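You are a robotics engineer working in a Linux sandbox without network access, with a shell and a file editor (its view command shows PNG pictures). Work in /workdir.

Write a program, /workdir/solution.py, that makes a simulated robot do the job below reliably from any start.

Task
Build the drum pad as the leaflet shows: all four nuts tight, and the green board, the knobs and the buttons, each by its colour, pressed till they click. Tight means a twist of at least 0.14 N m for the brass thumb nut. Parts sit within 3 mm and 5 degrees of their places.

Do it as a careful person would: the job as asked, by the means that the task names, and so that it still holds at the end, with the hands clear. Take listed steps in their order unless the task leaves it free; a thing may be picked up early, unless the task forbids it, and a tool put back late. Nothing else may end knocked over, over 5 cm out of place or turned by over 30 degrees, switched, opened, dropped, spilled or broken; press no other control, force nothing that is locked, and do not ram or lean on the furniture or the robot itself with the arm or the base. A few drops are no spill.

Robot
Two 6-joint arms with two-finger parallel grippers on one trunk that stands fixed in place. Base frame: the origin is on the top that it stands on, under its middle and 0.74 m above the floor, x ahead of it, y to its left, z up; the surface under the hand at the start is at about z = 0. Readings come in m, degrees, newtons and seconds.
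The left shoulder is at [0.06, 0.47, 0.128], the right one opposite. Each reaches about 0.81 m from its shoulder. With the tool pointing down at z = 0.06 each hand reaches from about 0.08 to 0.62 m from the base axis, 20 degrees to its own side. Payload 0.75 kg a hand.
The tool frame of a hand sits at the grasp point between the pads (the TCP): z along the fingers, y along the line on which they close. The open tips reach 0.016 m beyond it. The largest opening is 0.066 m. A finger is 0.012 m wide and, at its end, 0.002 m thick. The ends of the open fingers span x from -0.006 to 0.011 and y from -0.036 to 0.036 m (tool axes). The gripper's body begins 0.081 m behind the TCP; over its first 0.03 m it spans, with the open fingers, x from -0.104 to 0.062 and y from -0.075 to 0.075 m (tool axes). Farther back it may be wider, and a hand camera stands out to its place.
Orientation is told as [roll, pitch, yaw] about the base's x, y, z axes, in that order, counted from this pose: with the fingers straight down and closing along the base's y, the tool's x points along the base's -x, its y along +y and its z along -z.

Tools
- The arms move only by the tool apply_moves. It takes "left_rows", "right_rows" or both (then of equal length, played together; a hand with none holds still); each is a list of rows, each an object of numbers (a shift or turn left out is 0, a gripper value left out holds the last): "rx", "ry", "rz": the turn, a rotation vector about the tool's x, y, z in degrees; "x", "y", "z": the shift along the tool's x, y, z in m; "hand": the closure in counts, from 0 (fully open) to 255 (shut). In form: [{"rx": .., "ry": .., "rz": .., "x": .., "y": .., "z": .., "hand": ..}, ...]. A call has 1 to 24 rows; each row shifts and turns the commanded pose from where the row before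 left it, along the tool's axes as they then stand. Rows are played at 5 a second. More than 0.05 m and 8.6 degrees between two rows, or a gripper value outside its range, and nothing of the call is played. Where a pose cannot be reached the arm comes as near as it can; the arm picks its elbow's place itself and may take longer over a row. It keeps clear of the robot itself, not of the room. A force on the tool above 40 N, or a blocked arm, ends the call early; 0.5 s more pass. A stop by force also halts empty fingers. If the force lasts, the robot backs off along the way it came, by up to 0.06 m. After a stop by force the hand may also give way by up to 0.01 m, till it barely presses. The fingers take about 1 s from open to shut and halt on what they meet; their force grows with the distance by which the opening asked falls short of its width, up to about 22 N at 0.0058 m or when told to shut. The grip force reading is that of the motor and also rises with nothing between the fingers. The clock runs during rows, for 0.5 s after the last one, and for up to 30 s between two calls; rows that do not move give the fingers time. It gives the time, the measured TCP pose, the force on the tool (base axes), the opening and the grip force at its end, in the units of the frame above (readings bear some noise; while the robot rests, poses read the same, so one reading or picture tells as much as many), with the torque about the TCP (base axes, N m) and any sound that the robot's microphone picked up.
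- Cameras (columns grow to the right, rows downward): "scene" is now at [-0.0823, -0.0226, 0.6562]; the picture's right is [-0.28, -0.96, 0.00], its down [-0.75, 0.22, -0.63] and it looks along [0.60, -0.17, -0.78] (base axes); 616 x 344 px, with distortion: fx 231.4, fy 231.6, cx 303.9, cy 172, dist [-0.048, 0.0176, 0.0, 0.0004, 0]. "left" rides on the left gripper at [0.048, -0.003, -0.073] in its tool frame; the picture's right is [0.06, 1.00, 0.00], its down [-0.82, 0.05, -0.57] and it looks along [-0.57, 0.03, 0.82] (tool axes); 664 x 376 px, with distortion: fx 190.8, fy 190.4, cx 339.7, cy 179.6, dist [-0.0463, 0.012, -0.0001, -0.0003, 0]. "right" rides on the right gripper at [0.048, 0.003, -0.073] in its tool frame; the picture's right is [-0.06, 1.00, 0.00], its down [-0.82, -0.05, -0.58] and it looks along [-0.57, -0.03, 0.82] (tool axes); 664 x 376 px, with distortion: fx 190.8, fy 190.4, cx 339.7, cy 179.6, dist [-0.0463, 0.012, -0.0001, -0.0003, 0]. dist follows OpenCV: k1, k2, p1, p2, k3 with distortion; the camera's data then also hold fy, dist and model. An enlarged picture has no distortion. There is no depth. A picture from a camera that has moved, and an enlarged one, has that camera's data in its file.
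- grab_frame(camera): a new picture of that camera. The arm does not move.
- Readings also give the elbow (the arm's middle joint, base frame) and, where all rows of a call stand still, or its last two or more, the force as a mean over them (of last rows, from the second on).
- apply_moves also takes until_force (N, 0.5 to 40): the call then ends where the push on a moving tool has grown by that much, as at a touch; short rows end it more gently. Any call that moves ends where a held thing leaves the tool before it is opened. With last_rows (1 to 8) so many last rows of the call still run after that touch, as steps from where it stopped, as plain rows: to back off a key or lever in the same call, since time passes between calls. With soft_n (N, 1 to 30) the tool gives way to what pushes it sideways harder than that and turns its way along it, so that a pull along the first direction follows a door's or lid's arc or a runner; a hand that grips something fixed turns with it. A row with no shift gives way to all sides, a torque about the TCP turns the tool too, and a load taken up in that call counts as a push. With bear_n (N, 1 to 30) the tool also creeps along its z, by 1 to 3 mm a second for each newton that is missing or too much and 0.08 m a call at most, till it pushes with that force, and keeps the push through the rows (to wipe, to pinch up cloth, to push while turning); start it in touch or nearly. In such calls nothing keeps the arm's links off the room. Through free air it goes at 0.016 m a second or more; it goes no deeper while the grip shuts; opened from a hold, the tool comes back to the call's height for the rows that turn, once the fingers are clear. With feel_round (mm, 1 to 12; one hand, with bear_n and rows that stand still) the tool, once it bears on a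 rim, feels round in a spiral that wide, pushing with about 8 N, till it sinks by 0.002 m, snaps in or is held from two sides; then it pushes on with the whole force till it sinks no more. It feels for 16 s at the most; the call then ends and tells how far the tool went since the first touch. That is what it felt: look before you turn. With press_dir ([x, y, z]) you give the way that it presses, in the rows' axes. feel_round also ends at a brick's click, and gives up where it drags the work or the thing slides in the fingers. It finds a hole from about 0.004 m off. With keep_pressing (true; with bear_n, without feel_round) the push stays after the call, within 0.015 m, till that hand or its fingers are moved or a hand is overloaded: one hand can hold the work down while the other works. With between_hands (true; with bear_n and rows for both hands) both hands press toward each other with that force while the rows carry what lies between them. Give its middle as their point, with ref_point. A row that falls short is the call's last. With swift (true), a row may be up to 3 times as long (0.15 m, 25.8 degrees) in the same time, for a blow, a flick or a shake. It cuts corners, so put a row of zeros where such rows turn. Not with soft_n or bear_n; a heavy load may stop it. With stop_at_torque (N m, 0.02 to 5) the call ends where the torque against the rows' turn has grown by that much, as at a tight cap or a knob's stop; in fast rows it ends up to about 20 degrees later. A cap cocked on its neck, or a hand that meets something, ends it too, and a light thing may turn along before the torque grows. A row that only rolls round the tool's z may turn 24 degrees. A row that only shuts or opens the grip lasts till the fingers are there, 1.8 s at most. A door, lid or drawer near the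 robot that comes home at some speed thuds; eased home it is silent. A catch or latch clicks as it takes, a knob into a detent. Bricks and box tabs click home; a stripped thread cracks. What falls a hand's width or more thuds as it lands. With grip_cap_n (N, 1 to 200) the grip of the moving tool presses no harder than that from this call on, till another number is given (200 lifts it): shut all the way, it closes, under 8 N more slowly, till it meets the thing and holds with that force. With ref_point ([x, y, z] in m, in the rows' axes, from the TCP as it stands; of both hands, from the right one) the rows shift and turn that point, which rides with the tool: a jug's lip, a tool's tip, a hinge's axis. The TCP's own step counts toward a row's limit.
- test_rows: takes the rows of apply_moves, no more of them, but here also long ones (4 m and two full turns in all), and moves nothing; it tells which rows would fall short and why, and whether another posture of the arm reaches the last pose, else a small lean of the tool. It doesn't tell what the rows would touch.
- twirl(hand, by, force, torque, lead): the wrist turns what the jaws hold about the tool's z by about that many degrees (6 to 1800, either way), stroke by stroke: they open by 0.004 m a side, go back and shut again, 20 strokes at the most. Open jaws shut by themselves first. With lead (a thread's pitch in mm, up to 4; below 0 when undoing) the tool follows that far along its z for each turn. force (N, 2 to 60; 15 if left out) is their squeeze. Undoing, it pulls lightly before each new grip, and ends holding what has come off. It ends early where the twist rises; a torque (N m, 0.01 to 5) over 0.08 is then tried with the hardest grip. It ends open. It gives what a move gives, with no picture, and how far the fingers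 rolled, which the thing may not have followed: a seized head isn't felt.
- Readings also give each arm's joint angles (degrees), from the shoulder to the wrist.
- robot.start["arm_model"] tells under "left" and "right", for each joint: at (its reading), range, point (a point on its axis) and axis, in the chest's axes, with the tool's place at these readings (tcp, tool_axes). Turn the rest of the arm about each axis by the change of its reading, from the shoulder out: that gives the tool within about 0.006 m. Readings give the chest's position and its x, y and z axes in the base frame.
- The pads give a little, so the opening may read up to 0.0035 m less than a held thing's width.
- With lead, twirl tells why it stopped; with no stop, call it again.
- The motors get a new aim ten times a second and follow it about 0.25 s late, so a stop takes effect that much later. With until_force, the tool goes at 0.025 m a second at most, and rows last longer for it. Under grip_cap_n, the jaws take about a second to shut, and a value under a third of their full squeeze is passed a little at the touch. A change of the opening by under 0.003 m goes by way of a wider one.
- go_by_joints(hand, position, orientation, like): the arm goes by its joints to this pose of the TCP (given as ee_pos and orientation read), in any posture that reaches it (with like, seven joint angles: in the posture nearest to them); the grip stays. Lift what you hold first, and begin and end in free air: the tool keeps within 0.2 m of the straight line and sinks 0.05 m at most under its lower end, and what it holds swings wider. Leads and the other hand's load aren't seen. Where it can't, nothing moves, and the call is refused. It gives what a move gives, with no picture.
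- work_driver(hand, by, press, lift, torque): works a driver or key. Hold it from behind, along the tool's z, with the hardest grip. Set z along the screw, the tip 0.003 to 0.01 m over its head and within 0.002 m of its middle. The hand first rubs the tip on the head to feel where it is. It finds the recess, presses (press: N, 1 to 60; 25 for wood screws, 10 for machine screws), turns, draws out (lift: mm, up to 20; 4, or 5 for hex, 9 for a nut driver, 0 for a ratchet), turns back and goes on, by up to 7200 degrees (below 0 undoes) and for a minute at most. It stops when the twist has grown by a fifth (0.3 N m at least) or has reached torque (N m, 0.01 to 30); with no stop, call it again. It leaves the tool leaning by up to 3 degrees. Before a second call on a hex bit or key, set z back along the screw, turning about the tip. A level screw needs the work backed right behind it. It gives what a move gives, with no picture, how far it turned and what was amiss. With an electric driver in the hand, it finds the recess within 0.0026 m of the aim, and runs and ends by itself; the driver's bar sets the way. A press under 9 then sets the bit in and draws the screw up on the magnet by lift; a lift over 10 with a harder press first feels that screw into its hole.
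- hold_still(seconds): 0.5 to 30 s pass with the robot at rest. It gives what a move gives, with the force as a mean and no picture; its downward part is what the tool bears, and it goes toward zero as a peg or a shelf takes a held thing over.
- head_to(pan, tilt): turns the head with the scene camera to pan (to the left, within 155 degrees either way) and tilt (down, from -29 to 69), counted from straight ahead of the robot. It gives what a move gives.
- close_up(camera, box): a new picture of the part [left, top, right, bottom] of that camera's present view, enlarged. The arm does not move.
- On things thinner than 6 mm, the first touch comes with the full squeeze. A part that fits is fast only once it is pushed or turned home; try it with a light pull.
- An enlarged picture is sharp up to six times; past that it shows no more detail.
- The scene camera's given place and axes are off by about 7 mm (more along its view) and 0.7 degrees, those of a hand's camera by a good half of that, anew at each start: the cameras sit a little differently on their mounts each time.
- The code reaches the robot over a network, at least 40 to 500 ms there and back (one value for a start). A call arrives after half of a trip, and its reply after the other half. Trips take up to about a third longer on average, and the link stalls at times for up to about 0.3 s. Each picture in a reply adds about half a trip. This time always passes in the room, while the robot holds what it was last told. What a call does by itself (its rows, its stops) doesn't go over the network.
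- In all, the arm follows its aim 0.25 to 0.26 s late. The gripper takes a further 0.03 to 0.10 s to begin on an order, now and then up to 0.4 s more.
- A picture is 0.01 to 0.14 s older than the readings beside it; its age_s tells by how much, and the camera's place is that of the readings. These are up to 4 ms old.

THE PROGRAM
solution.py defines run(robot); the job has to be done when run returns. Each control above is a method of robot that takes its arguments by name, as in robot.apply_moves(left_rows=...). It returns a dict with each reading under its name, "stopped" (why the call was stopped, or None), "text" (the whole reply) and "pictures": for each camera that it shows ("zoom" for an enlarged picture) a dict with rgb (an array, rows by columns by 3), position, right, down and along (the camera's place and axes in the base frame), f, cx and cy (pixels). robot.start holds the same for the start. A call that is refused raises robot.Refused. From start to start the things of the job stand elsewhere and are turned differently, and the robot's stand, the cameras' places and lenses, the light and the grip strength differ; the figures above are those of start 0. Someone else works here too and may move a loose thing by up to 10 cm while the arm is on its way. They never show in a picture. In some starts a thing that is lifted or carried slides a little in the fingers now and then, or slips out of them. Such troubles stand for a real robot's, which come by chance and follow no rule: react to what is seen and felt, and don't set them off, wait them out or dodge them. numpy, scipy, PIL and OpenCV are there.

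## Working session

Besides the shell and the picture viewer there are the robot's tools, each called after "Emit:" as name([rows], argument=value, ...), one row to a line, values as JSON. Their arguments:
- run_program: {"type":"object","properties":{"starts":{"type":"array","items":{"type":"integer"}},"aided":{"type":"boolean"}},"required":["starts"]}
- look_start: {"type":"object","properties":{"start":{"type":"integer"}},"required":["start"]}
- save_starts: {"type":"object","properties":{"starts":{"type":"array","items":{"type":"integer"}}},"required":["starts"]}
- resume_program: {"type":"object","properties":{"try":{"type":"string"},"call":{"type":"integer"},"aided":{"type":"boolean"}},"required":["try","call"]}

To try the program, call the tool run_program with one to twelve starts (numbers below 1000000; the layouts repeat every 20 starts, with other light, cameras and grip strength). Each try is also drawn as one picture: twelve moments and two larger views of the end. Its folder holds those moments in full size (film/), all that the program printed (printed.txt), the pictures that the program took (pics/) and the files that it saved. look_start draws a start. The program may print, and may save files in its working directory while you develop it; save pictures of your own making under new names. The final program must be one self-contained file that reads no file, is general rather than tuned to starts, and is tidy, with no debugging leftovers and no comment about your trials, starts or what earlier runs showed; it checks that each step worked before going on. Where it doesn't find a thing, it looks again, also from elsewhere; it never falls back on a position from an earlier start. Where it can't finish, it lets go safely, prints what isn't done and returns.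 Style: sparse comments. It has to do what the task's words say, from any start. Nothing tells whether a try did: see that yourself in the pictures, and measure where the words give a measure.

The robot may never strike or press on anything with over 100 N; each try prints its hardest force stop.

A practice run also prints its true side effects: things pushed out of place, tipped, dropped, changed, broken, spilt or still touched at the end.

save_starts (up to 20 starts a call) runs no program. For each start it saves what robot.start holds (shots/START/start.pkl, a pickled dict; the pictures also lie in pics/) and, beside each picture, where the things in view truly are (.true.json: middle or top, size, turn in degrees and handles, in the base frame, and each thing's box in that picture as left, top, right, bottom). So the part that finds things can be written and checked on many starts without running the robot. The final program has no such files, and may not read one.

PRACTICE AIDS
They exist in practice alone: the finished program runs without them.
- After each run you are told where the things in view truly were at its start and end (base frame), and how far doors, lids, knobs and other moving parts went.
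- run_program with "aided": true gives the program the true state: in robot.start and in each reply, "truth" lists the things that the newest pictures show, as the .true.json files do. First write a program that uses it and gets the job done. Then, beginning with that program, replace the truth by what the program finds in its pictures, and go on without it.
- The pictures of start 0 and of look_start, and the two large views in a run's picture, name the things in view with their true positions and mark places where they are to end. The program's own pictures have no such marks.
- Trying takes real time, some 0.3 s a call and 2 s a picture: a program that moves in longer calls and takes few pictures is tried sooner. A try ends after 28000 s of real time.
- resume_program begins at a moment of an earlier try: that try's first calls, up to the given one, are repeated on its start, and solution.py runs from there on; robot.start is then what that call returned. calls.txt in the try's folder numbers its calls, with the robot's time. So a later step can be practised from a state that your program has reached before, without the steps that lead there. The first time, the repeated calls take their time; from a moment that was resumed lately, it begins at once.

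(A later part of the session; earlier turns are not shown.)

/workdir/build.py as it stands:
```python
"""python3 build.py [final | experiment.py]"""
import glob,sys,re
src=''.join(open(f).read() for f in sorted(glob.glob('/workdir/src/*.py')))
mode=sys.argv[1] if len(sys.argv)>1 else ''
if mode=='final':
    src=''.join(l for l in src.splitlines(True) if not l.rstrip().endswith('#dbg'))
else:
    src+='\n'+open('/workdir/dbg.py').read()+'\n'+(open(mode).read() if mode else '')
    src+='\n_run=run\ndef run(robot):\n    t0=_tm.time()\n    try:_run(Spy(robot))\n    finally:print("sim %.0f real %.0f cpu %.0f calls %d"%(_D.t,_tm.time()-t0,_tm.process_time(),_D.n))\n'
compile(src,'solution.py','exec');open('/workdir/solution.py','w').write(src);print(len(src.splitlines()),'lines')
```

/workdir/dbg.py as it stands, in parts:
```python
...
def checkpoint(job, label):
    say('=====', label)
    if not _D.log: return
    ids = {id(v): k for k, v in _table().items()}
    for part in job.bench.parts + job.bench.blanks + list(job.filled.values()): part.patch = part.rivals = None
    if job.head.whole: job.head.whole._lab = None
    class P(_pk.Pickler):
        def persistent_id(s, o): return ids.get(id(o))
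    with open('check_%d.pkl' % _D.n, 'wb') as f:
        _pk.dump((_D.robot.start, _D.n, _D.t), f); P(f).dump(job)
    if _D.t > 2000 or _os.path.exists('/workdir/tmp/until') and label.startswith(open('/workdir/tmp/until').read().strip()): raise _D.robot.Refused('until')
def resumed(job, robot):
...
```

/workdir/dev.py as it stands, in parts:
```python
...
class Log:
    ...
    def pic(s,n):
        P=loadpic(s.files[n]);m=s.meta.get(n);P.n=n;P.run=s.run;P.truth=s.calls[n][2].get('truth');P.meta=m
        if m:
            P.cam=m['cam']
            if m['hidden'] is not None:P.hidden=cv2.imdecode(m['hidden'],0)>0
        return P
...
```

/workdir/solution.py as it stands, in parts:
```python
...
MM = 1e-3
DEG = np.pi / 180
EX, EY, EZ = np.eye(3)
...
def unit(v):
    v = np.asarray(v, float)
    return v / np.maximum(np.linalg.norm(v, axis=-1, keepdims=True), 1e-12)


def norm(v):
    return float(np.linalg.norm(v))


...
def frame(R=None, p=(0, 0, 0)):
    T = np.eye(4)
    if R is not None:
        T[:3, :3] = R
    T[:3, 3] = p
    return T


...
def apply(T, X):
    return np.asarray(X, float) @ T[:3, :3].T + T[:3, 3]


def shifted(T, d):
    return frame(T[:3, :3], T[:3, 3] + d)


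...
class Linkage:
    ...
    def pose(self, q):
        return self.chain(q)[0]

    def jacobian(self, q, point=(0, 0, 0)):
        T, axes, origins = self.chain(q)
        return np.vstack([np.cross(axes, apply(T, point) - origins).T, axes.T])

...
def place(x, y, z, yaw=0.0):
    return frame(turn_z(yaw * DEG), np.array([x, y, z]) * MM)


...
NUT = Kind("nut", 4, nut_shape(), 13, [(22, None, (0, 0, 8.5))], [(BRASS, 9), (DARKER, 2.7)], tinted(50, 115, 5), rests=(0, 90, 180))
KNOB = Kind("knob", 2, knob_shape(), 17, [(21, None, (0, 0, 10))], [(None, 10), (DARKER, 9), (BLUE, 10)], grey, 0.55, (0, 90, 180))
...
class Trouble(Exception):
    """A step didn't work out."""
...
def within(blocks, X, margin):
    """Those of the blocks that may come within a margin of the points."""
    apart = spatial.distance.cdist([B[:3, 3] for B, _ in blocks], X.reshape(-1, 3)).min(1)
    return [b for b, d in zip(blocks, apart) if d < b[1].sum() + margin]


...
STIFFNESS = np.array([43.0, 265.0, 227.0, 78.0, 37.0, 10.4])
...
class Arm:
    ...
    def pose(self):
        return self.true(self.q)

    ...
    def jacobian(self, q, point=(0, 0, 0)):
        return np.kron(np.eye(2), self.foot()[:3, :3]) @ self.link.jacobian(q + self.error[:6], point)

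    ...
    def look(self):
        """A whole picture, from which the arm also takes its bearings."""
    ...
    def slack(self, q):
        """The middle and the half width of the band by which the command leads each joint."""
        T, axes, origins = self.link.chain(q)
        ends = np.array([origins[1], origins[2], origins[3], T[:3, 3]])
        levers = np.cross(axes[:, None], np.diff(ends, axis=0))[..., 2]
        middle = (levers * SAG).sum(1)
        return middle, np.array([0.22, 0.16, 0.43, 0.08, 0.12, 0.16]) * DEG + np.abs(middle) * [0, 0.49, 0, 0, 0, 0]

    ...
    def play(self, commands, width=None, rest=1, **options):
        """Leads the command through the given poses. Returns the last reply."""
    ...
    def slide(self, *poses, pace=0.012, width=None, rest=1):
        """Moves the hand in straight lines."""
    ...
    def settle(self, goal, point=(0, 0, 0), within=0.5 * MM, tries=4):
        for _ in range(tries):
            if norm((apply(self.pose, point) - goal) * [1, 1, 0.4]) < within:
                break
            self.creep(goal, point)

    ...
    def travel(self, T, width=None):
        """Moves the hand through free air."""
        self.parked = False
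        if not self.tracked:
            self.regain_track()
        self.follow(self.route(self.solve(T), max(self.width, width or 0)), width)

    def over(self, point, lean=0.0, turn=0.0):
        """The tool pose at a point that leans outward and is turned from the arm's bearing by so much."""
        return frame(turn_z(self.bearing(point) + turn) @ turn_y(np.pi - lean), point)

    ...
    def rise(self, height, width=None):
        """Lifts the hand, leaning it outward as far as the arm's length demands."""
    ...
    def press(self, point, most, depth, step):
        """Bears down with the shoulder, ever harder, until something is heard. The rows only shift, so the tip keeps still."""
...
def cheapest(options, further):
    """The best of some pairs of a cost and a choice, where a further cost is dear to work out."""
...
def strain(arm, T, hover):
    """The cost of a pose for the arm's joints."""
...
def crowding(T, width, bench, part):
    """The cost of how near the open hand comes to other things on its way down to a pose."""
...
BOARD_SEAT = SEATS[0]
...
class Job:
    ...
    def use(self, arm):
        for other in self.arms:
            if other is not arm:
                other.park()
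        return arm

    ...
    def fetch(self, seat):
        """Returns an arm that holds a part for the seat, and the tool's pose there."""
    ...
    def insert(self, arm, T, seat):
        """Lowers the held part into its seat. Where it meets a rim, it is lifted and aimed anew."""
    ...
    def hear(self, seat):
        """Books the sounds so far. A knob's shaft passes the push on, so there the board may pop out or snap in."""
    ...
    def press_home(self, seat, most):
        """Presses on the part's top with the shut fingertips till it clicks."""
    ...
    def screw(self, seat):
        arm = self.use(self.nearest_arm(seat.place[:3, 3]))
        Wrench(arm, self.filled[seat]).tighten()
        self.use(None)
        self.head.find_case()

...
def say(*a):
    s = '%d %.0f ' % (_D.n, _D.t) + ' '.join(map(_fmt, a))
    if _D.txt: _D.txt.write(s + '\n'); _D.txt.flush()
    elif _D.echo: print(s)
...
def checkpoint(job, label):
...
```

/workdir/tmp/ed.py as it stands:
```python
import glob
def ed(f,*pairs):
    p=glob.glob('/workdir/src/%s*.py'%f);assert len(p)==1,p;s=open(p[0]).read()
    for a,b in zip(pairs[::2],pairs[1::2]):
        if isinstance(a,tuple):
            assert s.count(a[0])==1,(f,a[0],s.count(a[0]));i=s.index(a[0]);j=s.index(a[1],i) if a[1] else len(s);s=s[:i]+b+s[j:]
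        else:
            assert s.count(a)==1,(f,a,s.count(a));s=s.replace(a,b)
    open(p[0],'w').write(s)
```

```bash
cd /workdir; for d in runs/021_start* runs/020_start*; do echo -n "$d: "; awk '/===== left knob 0/{p=1} p' $d/say.txt | grep -E " hold " | awk '{printf "%s/%s ", $4,$5}'; echo; done; echo; grep -h " hold " runs/02[01]_start*/say.txt | awk '{m=($4>$5)?$4:$5; print int(m*20)/20}' | sort -n | uniq -c; cat src/i_find.py
```

```text
runs/021_start55: 0.67/0.70 0.52/0.53 0.50/0.51 0.54/0.54 0.52/0.52 0.54/0.54 0.54/0.55 0.52/0.52 0.51/0.51 0.51/0.53 0.50/0.50 0.48/0.49 0.47/0.48 0.46/0.47 0.49/0.50 0.47/0.48 0.48/0.49 0.46/0.47 0.50/0.52 0.42/0.43 0.44/0.45 0.44/0.44 0.44/0.44 0.45/0.45 0.44/0.44 0.45/0.45 0.42/0.44 0.53/0.53 0.45/0.45 0.40/0.45 0.42/0.42 0.44/0.44 
runs/021_start80: 0.63/0.64 0.48/0.52 0.66/0.69 0.42/0.43 
runs/021_start81: 
runs/021_start82: 0.67/0.68 0.40/0.42 0.41/0.42 0.41/0.41 0.44/0.44 0.42/0.42 0.47/0.49 0.43/0.43 0.41/0.42 
runs/021_start83: 
runs/021_start84: 0.60/0.61 0.53/0.57 0.59/0.59 0.44/0.44 
runs/021_start86: 0.65/0.67 0.53/0.53 0.52/0.53 0.39/0.42 0.43/0.44 0.43/0.44 
runs/021_start87: 0.67/0.67 0.37/0.39 0.39/0.40 0.34/0.38 
runs/021_start88: 0.50/0.51 0.48/0.49 0.47/0.50 0.42/0.43 
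runs/021_start90: 
runs/021_start91: 0.50/0.52 0.47/0.49 0.48/0.49 0.49/0.50 0.47/0.48 0.54/0.56 0.45/0.46 
runs/021_start94: 0.41/0.42 0.40/0.41 0.41/0.41 0.41/0.41 0.41/0.42 0.43/0.46 0.42/0.45 
runs/020_start55: 
runs/020_start60: 
runs/020_start61: 
runs/020_start62: 
runs/020_start63: 
runs/020_start65: 
runs/020_start67: 
runs/020_start69: 

      1 0.3
      2 0.35
     30 0.4
     43 0.45
     67 0.5
     51 0.55
     45 0.6
     75 0.65
     57 0.7
     92 0.75
     72 0.8
      2 0.85


# ---------------------------------------------------------------- finding parts in pictures

LIKELY, CERTAIN = 0.39, 0.55


def edge_field(pic):
    """At each pixel the direction of the edge there, as a doubled angle, fading out where it is faint."""
    gx, gy = slopes(pic.lab)
    field = np.dstack([(gx * gx - gy * gy).sum(2), 2 * (gx * gy).sum(2)])
    field *= (~pic.hidden / (np.linalg.norm(field, axis=2) + 6.0))[..., None]
    return cv2.GaussianBlur(field, (0, 0), 0.8)


def best_shift(pic, field, shape, T, reach):
    """How well a shape matches within reach pixels of pose T, and the pose at which it does."""
    _, uv, normal, _, _, weight = traced(pic, shape, inv(pic.cam) @ T)
    corner = np.clip(uv.round().astype(int) - reach, 0, pic.w - 2 * reach - 1)
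    windows = np.lib.stride_tricks.sliding_window_view(field, (2 * reach + 1,) * 2, (0, 1))[corner[:, 1], corner[:, 0]]
    doubled = np.stack([normal[:, 0] ** 2 - normal[:, 1] ** 2, 2 * normal[:, 0] * normal[:, 1]], 1)
    match = np.tensordot(np.float32(doubled * weight[:, None]), windows, 2) / (weight.sum() + 12)
    v, u = np.unravel_index(match.argmax(), match.shape)
    return match[v, u], shifted(T, pic.cam[:3, :2] @ [u - reach, v - reach] * norm(T[:3, 3] - pic.cam[:3, 3]) / pic.f[0])


def silhouette(pic, hulls):
    mask = np.zeros((pic.h, pic.w), np.uint8)
    for hull in hulls:
        cv2.fillConvexPoly(mask, cv2.convexHull(np.int32(pic.pixels(hull).round())), 1)
    return mask > 0


def refine(pic, kind, pose, prior, blocks=()):
    """Fits a part near a pose, first by its colour's edges and then by any."""
    views, centre, cover = [(pic, pic.cam)], frame(None, kind.middle), Edges(blocks=blocks).at(inv(pose))
    rough = fit(views, (kind.shape + cover).at(inv(centre)), pose @ centre, prior, [4, 3, 2.5])
    found = fit(views, (kind.plain + cover).at(inv(centre)), pose @ centre, prior, [2, 1.5, 1.5], guess=rough.pose)
    return Part(kind, found.pose @ inv(centre), found.share * found.count / (found.count + 10))


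def patch_of(pic, kind, point, slack, blocks, detail=1.0):
    """The part of a picture round a place where a part may be, less what the blocks hide of it."""
    patch = pic.patch(point, kind.radius + slack + 6 * kind.grain, kind.grain / detail)
    eye = patch.cam[:3, 3]
    sightline = np.linspace(point, eye, 40)
    blocks = [b for b in blocks if distance([b], sightline).min() < kind.radius + slack + 0.01]
    if blocks:
        X = apply(patch.cam, patch.rays(np.dstack(np.mgrid[:patch.h, :patch.w][::-1])) * norm(point - eye))
        patch.hidden |= ndimage.binary_dilation(behind(blocks, X.reshape(-1, 3), eye).reshape(patch.h, patch.w))
    return patch


def locate(pic, kind, point, slack, bench, known=None):
    """The part of this kind that best explains the picture within slack of a point.

    A known part is sought more thoroughly, and is more readily taken to lie as it did.
    """
    patch = patch_of(pic, kind, point, slack, bench.walls + (bench.part_blocks([known]) if known else []))
    field, eye, tries = edge_field(patch), patch.cam[:3, 3], []
    for tilt in kind.rests + ((25, 50, 130, 155) if known and not kind.folds else ()):
        poses = [kind.at(R, eye + (point - eye) * (eye[2] - bench.level(point) - kind.height(R)) / (eye[2] - point[2]))
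                 for R in kind.attitudes([tilt])]
        tries += sorted((best_shift(patch, field, kind.shape, T, int(slack / kind.grain)) for T in poses), key=lambda t: -t[0])[:2]
    if known:
        tries.append(best_shift(patch, field, kind.shape, known.pose, int(slack / kind.grain)))
    best = max(match for match, _ in tries)
    if best < 0.25:
        return Part(kind, tries[0][1])

    def fitted(poses):
        return [judged(patch, field, refine(patch, kind, T, spread((10, 10, 8 if known or kind.folds else 2), 15))) for T in poses]

    def credit(part):
        same = bool(known and known.examined and angle_between(part.pose[:3, 2], known.pose[:3, 2]) < 20 * DEG)
        return part.merit + 0.04 * same + 0.01 * np.cos(part.tilt) - 0.003 * min(12, *abs(part.tilt / DEG - np.array(kind.rests)))

    parts = fitted(T for match, T in tries if match > 0.65 * best)
    for _ in range(2 if known else 0):
        part = max(parts, key=credit)
        poses = [kind.at(rot(heading(a) * 14 * DEG) @ part.pose[:3, :3], part.middle) for a in np.arange(6) * 60 * DEG]
        parts += fitted(best_shift(patch, field, kind.shape, T, 4)[1] for T in poses + [part.pose])
    first = max(parts, key=credit)
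    second = max((p for p in parts if angle_between(p.pose[:3, 2], first.pose[:3, 2]) > 40 * DEG), key=credit, default=None)
    if known and second and credit(second) > credit(first) - 0.12:
        parts = [first, second]
        closer = np.array([rested(pic, part, bench).merit for part in parts])
        for part, lack in zip(parts, closer.max() - closer):
            part.merit -= lack
    for p in parts: p.credit = credit(p)  #dbg
    max(parts, key=credit).__dict__.update(patch=patch, match=best, rivals=parts)  #dbg
    return max(parts, key=credit)


def judged(patch, field, part):
    """Rates a fitted part by the directions of the picture's edges as well, and by its colour."""
    kind = part.kind
    inside = silhouette(patch, [apply(part.pose, hull) for hull in kind.hulls])
    shown = inside & ~patch.hidden
    coloured = kind.colour(to_lab(patch.rgb)[shown]).sum() / max(shown.sum(), 0.6 * inside.sum(), 1)
    part.merit = (part.merit + best_shift(patch, field, kind.shape, part.pose, 0)[0]) / 2 * min(coloured / kind.coloured, 1)
    return part


def rested(pic, part, bench):
    """Refits a part in more detail, as lying still on the bench if it nearly does."""
    kind, R = part.kind, part.pose[:3, :3]
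    slant = min(np.array(kind.rests) * DEG - part.tilt, key=abs)
    lies = abs(slant) < (3 if kind.folds else 11) * DEG
    pose = kind.at(rot(unit(np.cross(EZ, R[:, 2])) * slant * lies) @ R, part.middle)
    steps = np.linspace(-9, 5, 71)[:, None] * MM * unit(part.middle - pic.cam[:3, 3])
    gaps = np.abs(distance(bench.floors, apply(pose, kind.corners) + steps[:, None]).min(1))
    touches = gaps.min() < 0.2 * MM
    prior = spread((3, 3, pic.height_doubt / MM if touches else 3), (0.5, 0.5, 5) if lies and not kind.folds else 5)
    patch = patch_of(pic, kind, part.middle, 0.004, bench.walls, 1.7)
    return judged(patch, edge_field(patch), refine(patch, kind, shifted(pose, steps[gaps.argmin()] * touches), prior))


def near_pose(pic, kind, poses, prior, blocks=(), slack=0.006):
    """The part as found within slack of one of these poses."""
    patch = patch_of(pic, kind, apply(poses[0], kind.middle), slack, [])
    field = edge_field(patch)
    tries = [best_shift(patch, field, kind.shape + Edges(blocks=blocks).at(inv(T)), T, int(slack / kind.grain)) for T in poses]
    rough = max((refine(patch, kind, T, prior, blocks) for T in poses[:1] + [T for _, T in tries]), key=lambda part: part.merit)
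    fine = refine(patch_of(pic, kind, rough.middle, 0.004, [], 1.7), kind, rough.pose, prior, blocks)
    return Part(kind, fine.pose, rough.merit)


class TopView:
    """Pictures laid together on a level grid at the height of the parts."""

    def __init__(self, pics, centre, radius):
        self.pics, self.grain = pics, 1.8 * MM
        n = int(radius / self.grain)
        self.grid = centre + np.dstack([*np.mgrid[-n:n + 1, -n:n + 1], np.zeros((2 * n + 1,) * 2)]) * self.grain
        self.lab, self.source = np.zeros(self.grid.shape, np.float32), np.zeros(self.grid.shape[:2], int)
        best = np.full(self.source.shape, -np.inf)
        for k, pic in enumerate(pics):
            uv = pic.pixels(self.grid)
            margin = np.minimum(uv, [pic.w, pic.h] - uv).min(2)
            better = margin > best
            self.lab[better], self.source[better], best[better] = sample(pic.lab, uv)[better], k, margin[better]

    def spots(self, kind, tone, radius):
        """Places of a kind's colour that stand out from nearly all sides, the clearest first, each with its picture."""
        size = radius * MM / self.grain
        skip = int(size / 6) + 1
        lab, size = self.lab[::skip, ::skip], size / skip
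        like = np.float32(kind.colour(lab))
        value = np.float32(lab @ unit(tone)) if tone else 50 * like
        outer = cv2.GaussianBlur(value, (0, 0), size / 4)
        around = [np.roll(outer, np.int32(np.round(1.8 * size * heading(a)[:2])), (0, 1)) for a in np.arange(8) * 45 * DEG]
        lead = cv2.GaussianBlur(value, (0, 0), size / 2) - np.sort(around, 0)[-3:].mean(0)
        lead *= cv2.GaussianBlur(like, (0, 0), size / 2 + 1) > 0.06
        peaks = np.argwhere((lead == ndimage.maximum_filter(lead, int(2 * size) + 5)) & (lead > 2.5))
        for i, j in peaks[np.argsort(-lead[tuple(peaks.T)])] * skip:
            if self.pics[self.source[i, j]].sees(self.grid[i, j]):
                yield self.pics[self.source[i, j]], self.grid[i, j]

    def clutter(self, bench):
        """Points that cover whatever large thing lies on the bare bench, at a guess of its height."""
        bare = (np.abs(self.grid[..., :2]) > np.add(MAT_HALF, 12) * MM).any(2)
        odd = bare & (np.linalg.norm(self.lab[..., 1:] - np.median(self.lab[bare][:, 1:], 0), axis=2) > 13)
        depth = (ndimage.distance_transform_edt(ndimage.binary_closing(odd, iterations=3)) * self.grain)[::8, ::8]
        points = self.grid[::8, ::8] * [1, 1, 0] + EZ * np.minimum(depth + 0.015, 0.06)[..., None]
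        points = points[depth > 0.02]
        return points[~behind(bench.walls, points * [1, 1, 0] + 0.01 * EZ, self.pics[0].cam[:3, 3])]


def search(pics, kinds, centre, radius, bench, patience=5):
    """The loose parts of these kinds that the pictures show round a place."""
    view, fixed, found = TopView(pics, centre, radius), [part for part in bench.parts if part not in bench.loose()], []
    for kind in kinds:
        wanted, tried = kind.count - sum(part.kind is kind for part in fixed), []
        taken = [b for part in fixed + [p for p in found if p.merit > CERTAIN] for b in part.blocks()]
        rows = [[(pic, point) for pic, point in islice(view.spots(kind, *cue), 40) if distance(taken, point) > 0.004 and bench.in_reach(point)
                 and not behind(bench.walls, point[None] + 0.015 * EZ, pic.cam[:3, 3])[0]][:wanted + patience] for cue in kind.cues]
        for pic, point in filter(None, chain(*zip_longest(*rows))):
            certain = [part for part in found if part.kind is kind and part.merit > CERTAIN]
            if len(certain) >= wanted:
                break
            if all(norm((point - other)[:2]) > 0.5 * kind.radius for other in tried + [part.middle for part in certain]):
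                tried.append(point)
                part = locate(pic, kind, point, 0.45 * kind.radius + 0.008, bench)
                misses = sum(blank.kind is kind and blank.overlaps(part) for blank in bench.blanks)
                if part.merit > LIKELY + 0.15 * misses and not any(part.overlaps(other) for other in certain + fixed):
                    found.append(part)
    kept = []
    for part in sorted(found, key=lambda p: -p.merit):
        if sum(other.kind is part.kind for other in kept + fixed) < part.kind.count and not any(part.overlaps(other) for other in kept):
            kept.append(part)
    return kept
```

```bash
cd /workdir/tmp; python3 - <<'E'
from ed import ed
ed('g_arm',('    def press(self, point, most, depth, step):',None),'''    def press(self, point, top, most, stray):
        """Bears down on top with the shoulder, ever harder, until something is heard or the point strays."""
        middle, half = self.slack(self.q)
        lever, heard = -self.jacobian(self.q, point)[2], len(self.bench.sounds)
        lead = middle + self.bias + half * [0, 1, 0, 0, 0, 0]
        aim, force = self.q + lead, 0.0
        while force < most and len(self.bench.sounds) == heard and self.tracked:
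            off = apply(self.pose, point) - top
            if max(norm(off[:2]), -off[2]) > stray:
                break
            aim[1] += (1.2 if force < 7 else 3) * MM / lever[1]
            force = max(0, (aim - lead - self.q)[1] * STIFFNESS[1] / lever[1])
            goal = self.link.pose(aim + force * lever / STIFFNESS * [0, 0, 1, 1, 1, 0])
            if off[2] < 2.2 * MM and most < 10:  # rows without a turn keep the wrist from jerking
                goal = shifted(self.command, apply(goal, -self.link.hand) - apply(self.command, -self.link.hand))
            self.play([goal])
            say("  press", force, (apply(self.pose, point) - top) / MM, self.force)  #dbg
''')
ed('k_job',('    def press_home(self, seat, most):','    def screw('),'''    def press_home(self, seat, top, on_shaft):
        """Presses with the shut fingertips till a part clicks. A shaft is a lever on the board, so it is
        pressed gently and by the arm on its own side."""
        options = []
        for arm in [self.arms[int(top[1] < 0)]] if on_shaft else self.arms:
            for lean in range(0, 31, 3):
                tip = np.array([3.5 + min(lean, 5), 0, 16]) * MM
                T = arm.over(top, lean * DEG) @ frame(None, -tip)
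                options.append((strain(arm, T, 0.03) + (lean / (10 if on_shaft else 16)) ** 2 + arm.parked, (arm, T, tip)))
        _, choice = cheapest(options, lambda choice: crowding(choice[1], 0, self.bench, self.filled[seat]))
        if choice is None:
            raise Trouble("the %s can't be reached" % seat.label)
        arm, T, tip = choice
        self.use(arm).travel(shifted(T, EZ * 0.028), 0)
        arm.look()
        arm.slide(shifted(T, EZ * 0.007), pace=0.008, rest=2)
        arm.settle(top + EZ * 0.004, tip, 0.7 * MM if on_shaft else MM)
        arm.press(tip, top, *((6, 4 * MM) if on_shaft else (20, 9 * MM)))
        arm.rise(0.03)
        self.hear(seat)
        if seat not in self.clicked:
            raise Trouble("the %s didn't click" % seat.label)

''',
('        if seat not in self.filled:\n            self.insert','\n    def recover'),'''        if seat not in self.filled:
            if seat.kind is KNOB and BOARD_SEAT not in self.clicked:
                self.press_home(BOARD_SEAT, seat.over(self.bench, 10), True)
            self.insert(*self.fetch(seat), seat)
        checkpoint(self, "placed " + seat.label)  #dbg
        if seat.snaps and seat not in self.clicked:
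            self.press_home(seat, seat.over(self.bench, seat.top), seat.kind is KNOB)
        if seat.kind is NUT:
            self.screw(seat)
''')
E
grep -n "screw\|\.snap\|snap=" ../src/*.py; git -C .. status 2>/dev/null | head -3; ls -la ../runs/021_start91/ | head; grep -n "def fill" -A16 ../runs/021_start91/solution.py 2>/dev/null
```

```text
../src/k_job.py:10:    def __init__(self, kind, label, x, y, z, entry, drop, within, snap=0, in_lid=False):
../src/k_job.py:11:        self.kind, self.label, self.place, self.snap, self.in_lid = kind, label, place(x, y, z), snap, in_lid
../src/k_job.py:23:SEATS = [Seat(BOARD, "green board", 36, 0, 27.4, 10, 3, 7.5, snap=20),
../src/k_job.py:28:         *(Seat(kind, "%s %s" % (side_name(y), kind.name), x, y, 41.5, 16, 4, 10, snap=20, in_lid=True)
../src/k_job.py:30:         *(Seat(KNOB, side_name(y) + " knob", x, y, 60, 11, 3, 7.5, snap=8) for x, y in SHAFTS)]
../src/k_job.py:266:        most_tilt = 10 if seat.snap or kind is NUT else 1.5 if kind is PLATE else 6
../src/k_job.py:281:            if "snap" in sound and seat.snap:
../src/k_job.py:310:    def screw(self, seat):
../src/k_job.py:323:        if seat.snaps and seat not in self.clicked:
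../src/k_job.py:326:            self.screw(seat)
../src/k_job.py:363:        return [seat.label for seat in SEATS if seat not in self.done or seat.snap and seat not in self.clicked]
total 138892
drwxr-xr-x  4 agent agent    4096 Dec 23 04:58 .
drwxr-xr-x 74 agent agent    4096 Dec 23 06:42 ..
-rw-r--r--  1 agent agent   23451 Jan  1  1970 calls.txt
-rw-r--r--  1 agent agent 3850764 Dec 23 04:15 check_0.pkl
-rw-r--r--  1 agent agent 4514791 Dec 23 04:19 check_101.pkl
-rw-r--r--  1 agent agent 4515433 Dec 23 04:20 check_122.pkl
-rw-r--r--  1 agent agent 4608309 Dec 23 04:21 check_151.pkl
-rw-r--r--  1 agent agent 4609567 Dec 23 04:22 check_174.pkl
-rw-r--r--  1 agent agent 4610197 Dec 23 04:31 check_328.pkl
2021:    def fill(self, seat):
2022-        self.prepare()
2023-        if seat not in self.filled:
2024-            self.insert(*self.fetch(seat), seat)
2025-        checkpoint(self, "placed " + seat.label)  #dbg
2026-        if seat.snap and seat not in self.clicked:
2027-            self.press_home(seat)
2028-        if seat.kind is NUT:
2029-            self.screw(seat)
2030-
2031-    def recover(self):
2032-        """Empties the hands, takes them away and looks at the whole bench."""
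2033-        for arm in self.arms:
2034-            if arm.held and arm.width < 0.008:
2035-                self.bench.forget(arm.held)
2036-                arm.held = None
2037-            if arm.held:
```

```bash
cd /workdir/tmp; python3 - <<'E'
from ed import ed
ed('k_job',('class Seat:','def side_name'),'''class Seat:
    """Where a part belongs, in mm. It meets its guides at entry above there, is lowered to drop, and counts
    as in them when it is lower than within. A part that snaps in is pressed on its top.
    """

    def __init__(self, kind, label, x, y, z, entry, drop, within, top=0, in_lid=False):
        self.kind, self.label, self.place, self.snaps, self.in_lid = kind, label, place(x, y, z), top > 0, in_lid
        self.entry, self.drop, self.within, self.top = entry * MM, drop * MM, within * MM, top * MM

    def pose(self, bench):
        return (shifted(bench.lid, -EZ * bench.lid[2, 3]) if self.in_lid else bench.case) @ self.place


''',
'7.5, snap=20)','7.5, top=14.2)','snap=20, in_lid','top=28, in_lid','snap=8)','top=17)',
'most_tilt = 10 if seat.snap or','most_tilt = 10 if seat.snaps or','and seat.snap:','and seat.snaps:','or seat.snap and','or seat.snaps and',
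'seat.over(self.bench, 10)','apply(seat.pose(self.bench), EZ * 0.01)','seat.over(self.bench, seat.top)','apply(seat.pose(self.bench), EZ * seat.top)',
'''        if seen.merit < 0.3:
            raise Trouble("the %s sits badly in the fingers" % kind.name)
        shift, ray = seen.middle - part.middle, unit(seen.middle - pic.cam[:3, 3])
''','''        shift, ray = seen.middle - part.middle, unit(seen.middle - pic.cam[:3, 3])
        if seen.merit < (0.18 if norm(shift) < 1.5 * MM else 0.3):
            raise Trouble("the %s sits badly in the fingers" % kind.name)
''')
E
cd ..; diff <(sed -n '/^# -* the job/,/^import pickle/p' runs/021_start91/solution.py) src/k_job.py | head -150; python3 build.py; timeout 500 python3 tmp/mock.py 009_start18 | tail -5; du -sh runs; df -h /workdir | tail -1
```

```text
0a1,2
> 
> 
5c7
<     as in them when it is lower than within. snap is the greatest force with which it may be pressed home.
---
>     as in them when it is lower than within. A part that snaps in is pressed on its top.
8,10c10,12
<     def __init__(self, kind, label, x, y, z, entry, drop, within, snap=0, in_lid=False):
<         self.kind, self.label, self.place, self.snap, self.in_lid = kind, label, place(x, y, z), snap, in_lid
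<         self.entry, self.drop, self.within = entry * MM, drop * MM, within * MM
---
>     def __init__(self, kind, label, x, y, z, entry, drop, within, top=0, in_lid=False):
>         self.kind, self.label, self.place, self.snaps, self.in_lid = kind, label, place(x, y, z), top > 0, in_lid
>         self.entry, self.drop, self.within, self.top = entry * MM, drop * MM, within * MM, top * MM
21c23
< SEATS = [Seat(BOARD, "green board", 36, 0, 27.4, 10, 3, 7.5, snap=20),
---
> SEATS = [Seat(BOARD, "green board", 36, 0, 27.4, 10, 3, 7.5, top=14.2),
25,26c27,28
<          *(Seat(NUT, "%s %s nut" % ("back" if x > 0 else "front", side_name(y)), x, y, 62.5, 3.8, -2.5, 2) for x, y in STUDS[::-1]),
<          *(Seat(kind, "%s %s" % (side_name(y), kind.name), x, y, 41.5, 16, 4, 10, snap=20, in_lid=True)
---
>          *(Seat(NUT, "%s %s nut" % ("back" if x > 0 else "front", side_name(y)), x, y, 62.5, 3.8, -2.5, 1.7) for x, y in STUDS[::-1]),
>          *(Seat(kind, "%s %s" % (side_name(y), kind.name), x, y, 41.5, 16, 4, 10, top=28, in_lid=True)
28c30,31
<          *(Seat(KNOB, side_name(y) + " knob", x, y, 60, 11, 3, 7.5, snap=8) for x, y in SHAFTS)]
---
>          *(Seat(KNOB, side_name(y) + " knob", x, y, 60, 11, 3, 7.5, top=17) for x, y in SHAFTS)]
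> BOARD_SEAT = SEATS[0]
92c95,96
<         return min(bench.loose(kind), key=lambda part: norm(part.middle - shoulder) + part.failures)
---
>         in_the_way = [part for part in bench.loose(kind) if bench.level(part.middle) > 0.015]
>         return min(in_the_way or bench.loose(kind), key=lambda part: norm(part.middle - shoulder) + part.failures)
102c106
<             part.pose, part.examined = rested(pic, seen, bench), True
---
>             part.pose, part.examined = rested(pic, seen, bench).pose, True
150c154
<         """Measures how the part sits in the fingers."""
---
>         """Measures how the part sits in the fingers. The picture tells its direction better than its distance."""
160c164,165
<         if seen.merit < 0.3:
---
>         shift, ray = seen.middle - part.middle, unit(seen.middle - pic.cam[:3, 3])
>         if seen.merit < (0.18 if norm(shift) < 1.5 * MM else 0.3):
162c167,170
<         part.pose, part.in_hand = seen.pose, inv(arm.pose) @ seen.pose
---
>         doubt = np.diag([1, 1, 2]) * max(norm(np.cross(shift, ray)), 0.3 * MM) ** 2
>         depth_doubt = np.outer(ray, ray) * ((0.4 if kind.folds else 1.5) * MM) ** 2
>         part.pose = shifted(seen.pose, doubt @ np.linalg.solve(doubt + depth_doubt, shift) - shift)
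>         part.in_hand = inv(arm.pose) @ part.pose
258c266
<         most_tilt = 10 if seat.snap or kind is NUT else 1.5 if kind is PLATE else 6
---
>         most_tilt = 10 if seat.snaps or kind is NUT else 1.5 if kind is PLATE else 6
268,269c276
<             bench.lid = self.head.find_plate(target)
<             bench.arrange()
---
>             self.head.find_case()
272c279
<         """Books the sounds so far. What pops under a shaft or a knob is the board."""
---
>         """Books the sounds so far. A knob's shaft passes the push on, so there the board may pop out or snap in."""
274,275c281,282
<             if "snap" in sound and seat.snap:
<                 self.clicked.add(seat)
---
>             if "snap" in sound and seat.snaps:
>                 self.clicked.add(BOARD_SEAT if seat.kind is KNOB and seat in self.clicked else seat)
277c284
<                 self.clicked.discard(seat if seat.in_lid else SEATS[0])
---
>                 self.clicked.discard(seat if seat.in_lid else BOARD_SEAT)
280,283c287,289
<     def press_home(self, seat):
<         """Presses on the part's top with the shut fingertips till it clicks."""
<         part = self.filled[seat]
<         top = seat.pose(self.bench)[:3, 3] + EZ * (0.0142 if seat.kind is BOARD else 2 * seat.kind.middle[2])
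---
>     def press_home(self, seat, top, on_shaft):
>         """Presses with the shut fingertips till a part clicks. A shaft is a lever on the board, so it is
>         pressed gently and by the arm on its own side."""
285,286c291,292
<         for arm in self.arms:
<             for lean in range(0, 25, 3):
---
>         for arm in [self.arms[int(top[1] < 0)]] if on_shaft else self.arms:
>             for lean in range(0, 31, 3):
289,290c295,296
<                 options.append((strain(arm, T, 0.03) + (lean / (8 if seat.kind is KNOB else 16)) ** 2 + arm.parked, (arm, T, tip)))
<         _, choice = cheapest(options, lambda choice: crowding(choice[1], 0, self.bench, part))
---
>                 options.append((strain(arm, T, 0.03) + (lean / (10 if on_shaft else 16)) ** 2 + arm.parked, (arm, T, tip)))
>         _, choice = cheapest(options, lambda choice: crowding(choice[1], 0, self.bench, self.filled[seat]))
297,298c303,304
<         arm.settle(top + EZ * 0.004, tip, MM)
<         arm.press(tip, seat.snap, 0.013)
---
>         arm.settle(top + EZ * 0.004, tip, 0.7 * MM if on_shaft else MM)
>         arm.press(tip, top, *((6, 4 * MM) if on_shaft else (20, 9 * MM)))
312a319,320
>             if seat.kind is KNOB and BOARD_SEAT not in self.clicked:
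>                 self.press_home(BOARD_SEAT, apply(seat.pose(self.bench), EZ * 0.01), True)
315,316c323,324
<         if seat.snap and seat not in self.clicked:
<             self.press_home(seat)
---
>         if seat.snaps and seat not in self.clicked:
>             self.press_home(seat, apply(seat.pose(self.bench), EZ * seat.top), seat.kind is KNOB)
355c363
<         return [seat.label for seat in SEATS if seat not in self.done or seat.snap and seat not in self.clicked]
---
>         return [seat.label for seat in SEATS if seat not in self.done or seat.snaps and seat not in self.clicked]
367,368d374
< 
< import pickle as _pk, time as _tm, os as _os
2216 lines
517 1008 seated 0.70 0.70 [0.0 0.0 0.0 0.0 0.0 0.0] 
517 1008 ===== placed right knob
520 1013   creep [-0.0 -0.0 -3.0] miss [-0.0 -0.0 -0.1]
521 1015   press 1.16 [-0.1 -0.1 2.7] [0.0 0.0 0.0]
[] 1020.3000000000641 21.587902254
4.5G	runs
/dev/vda        252G  6.5G   75G   8% /
```

```bash
cd /workdir; sed -i 's/_D.t > 2000/_D.t > 2200/' dbg.py; python3 build.py
```

```text
2216 lines
```

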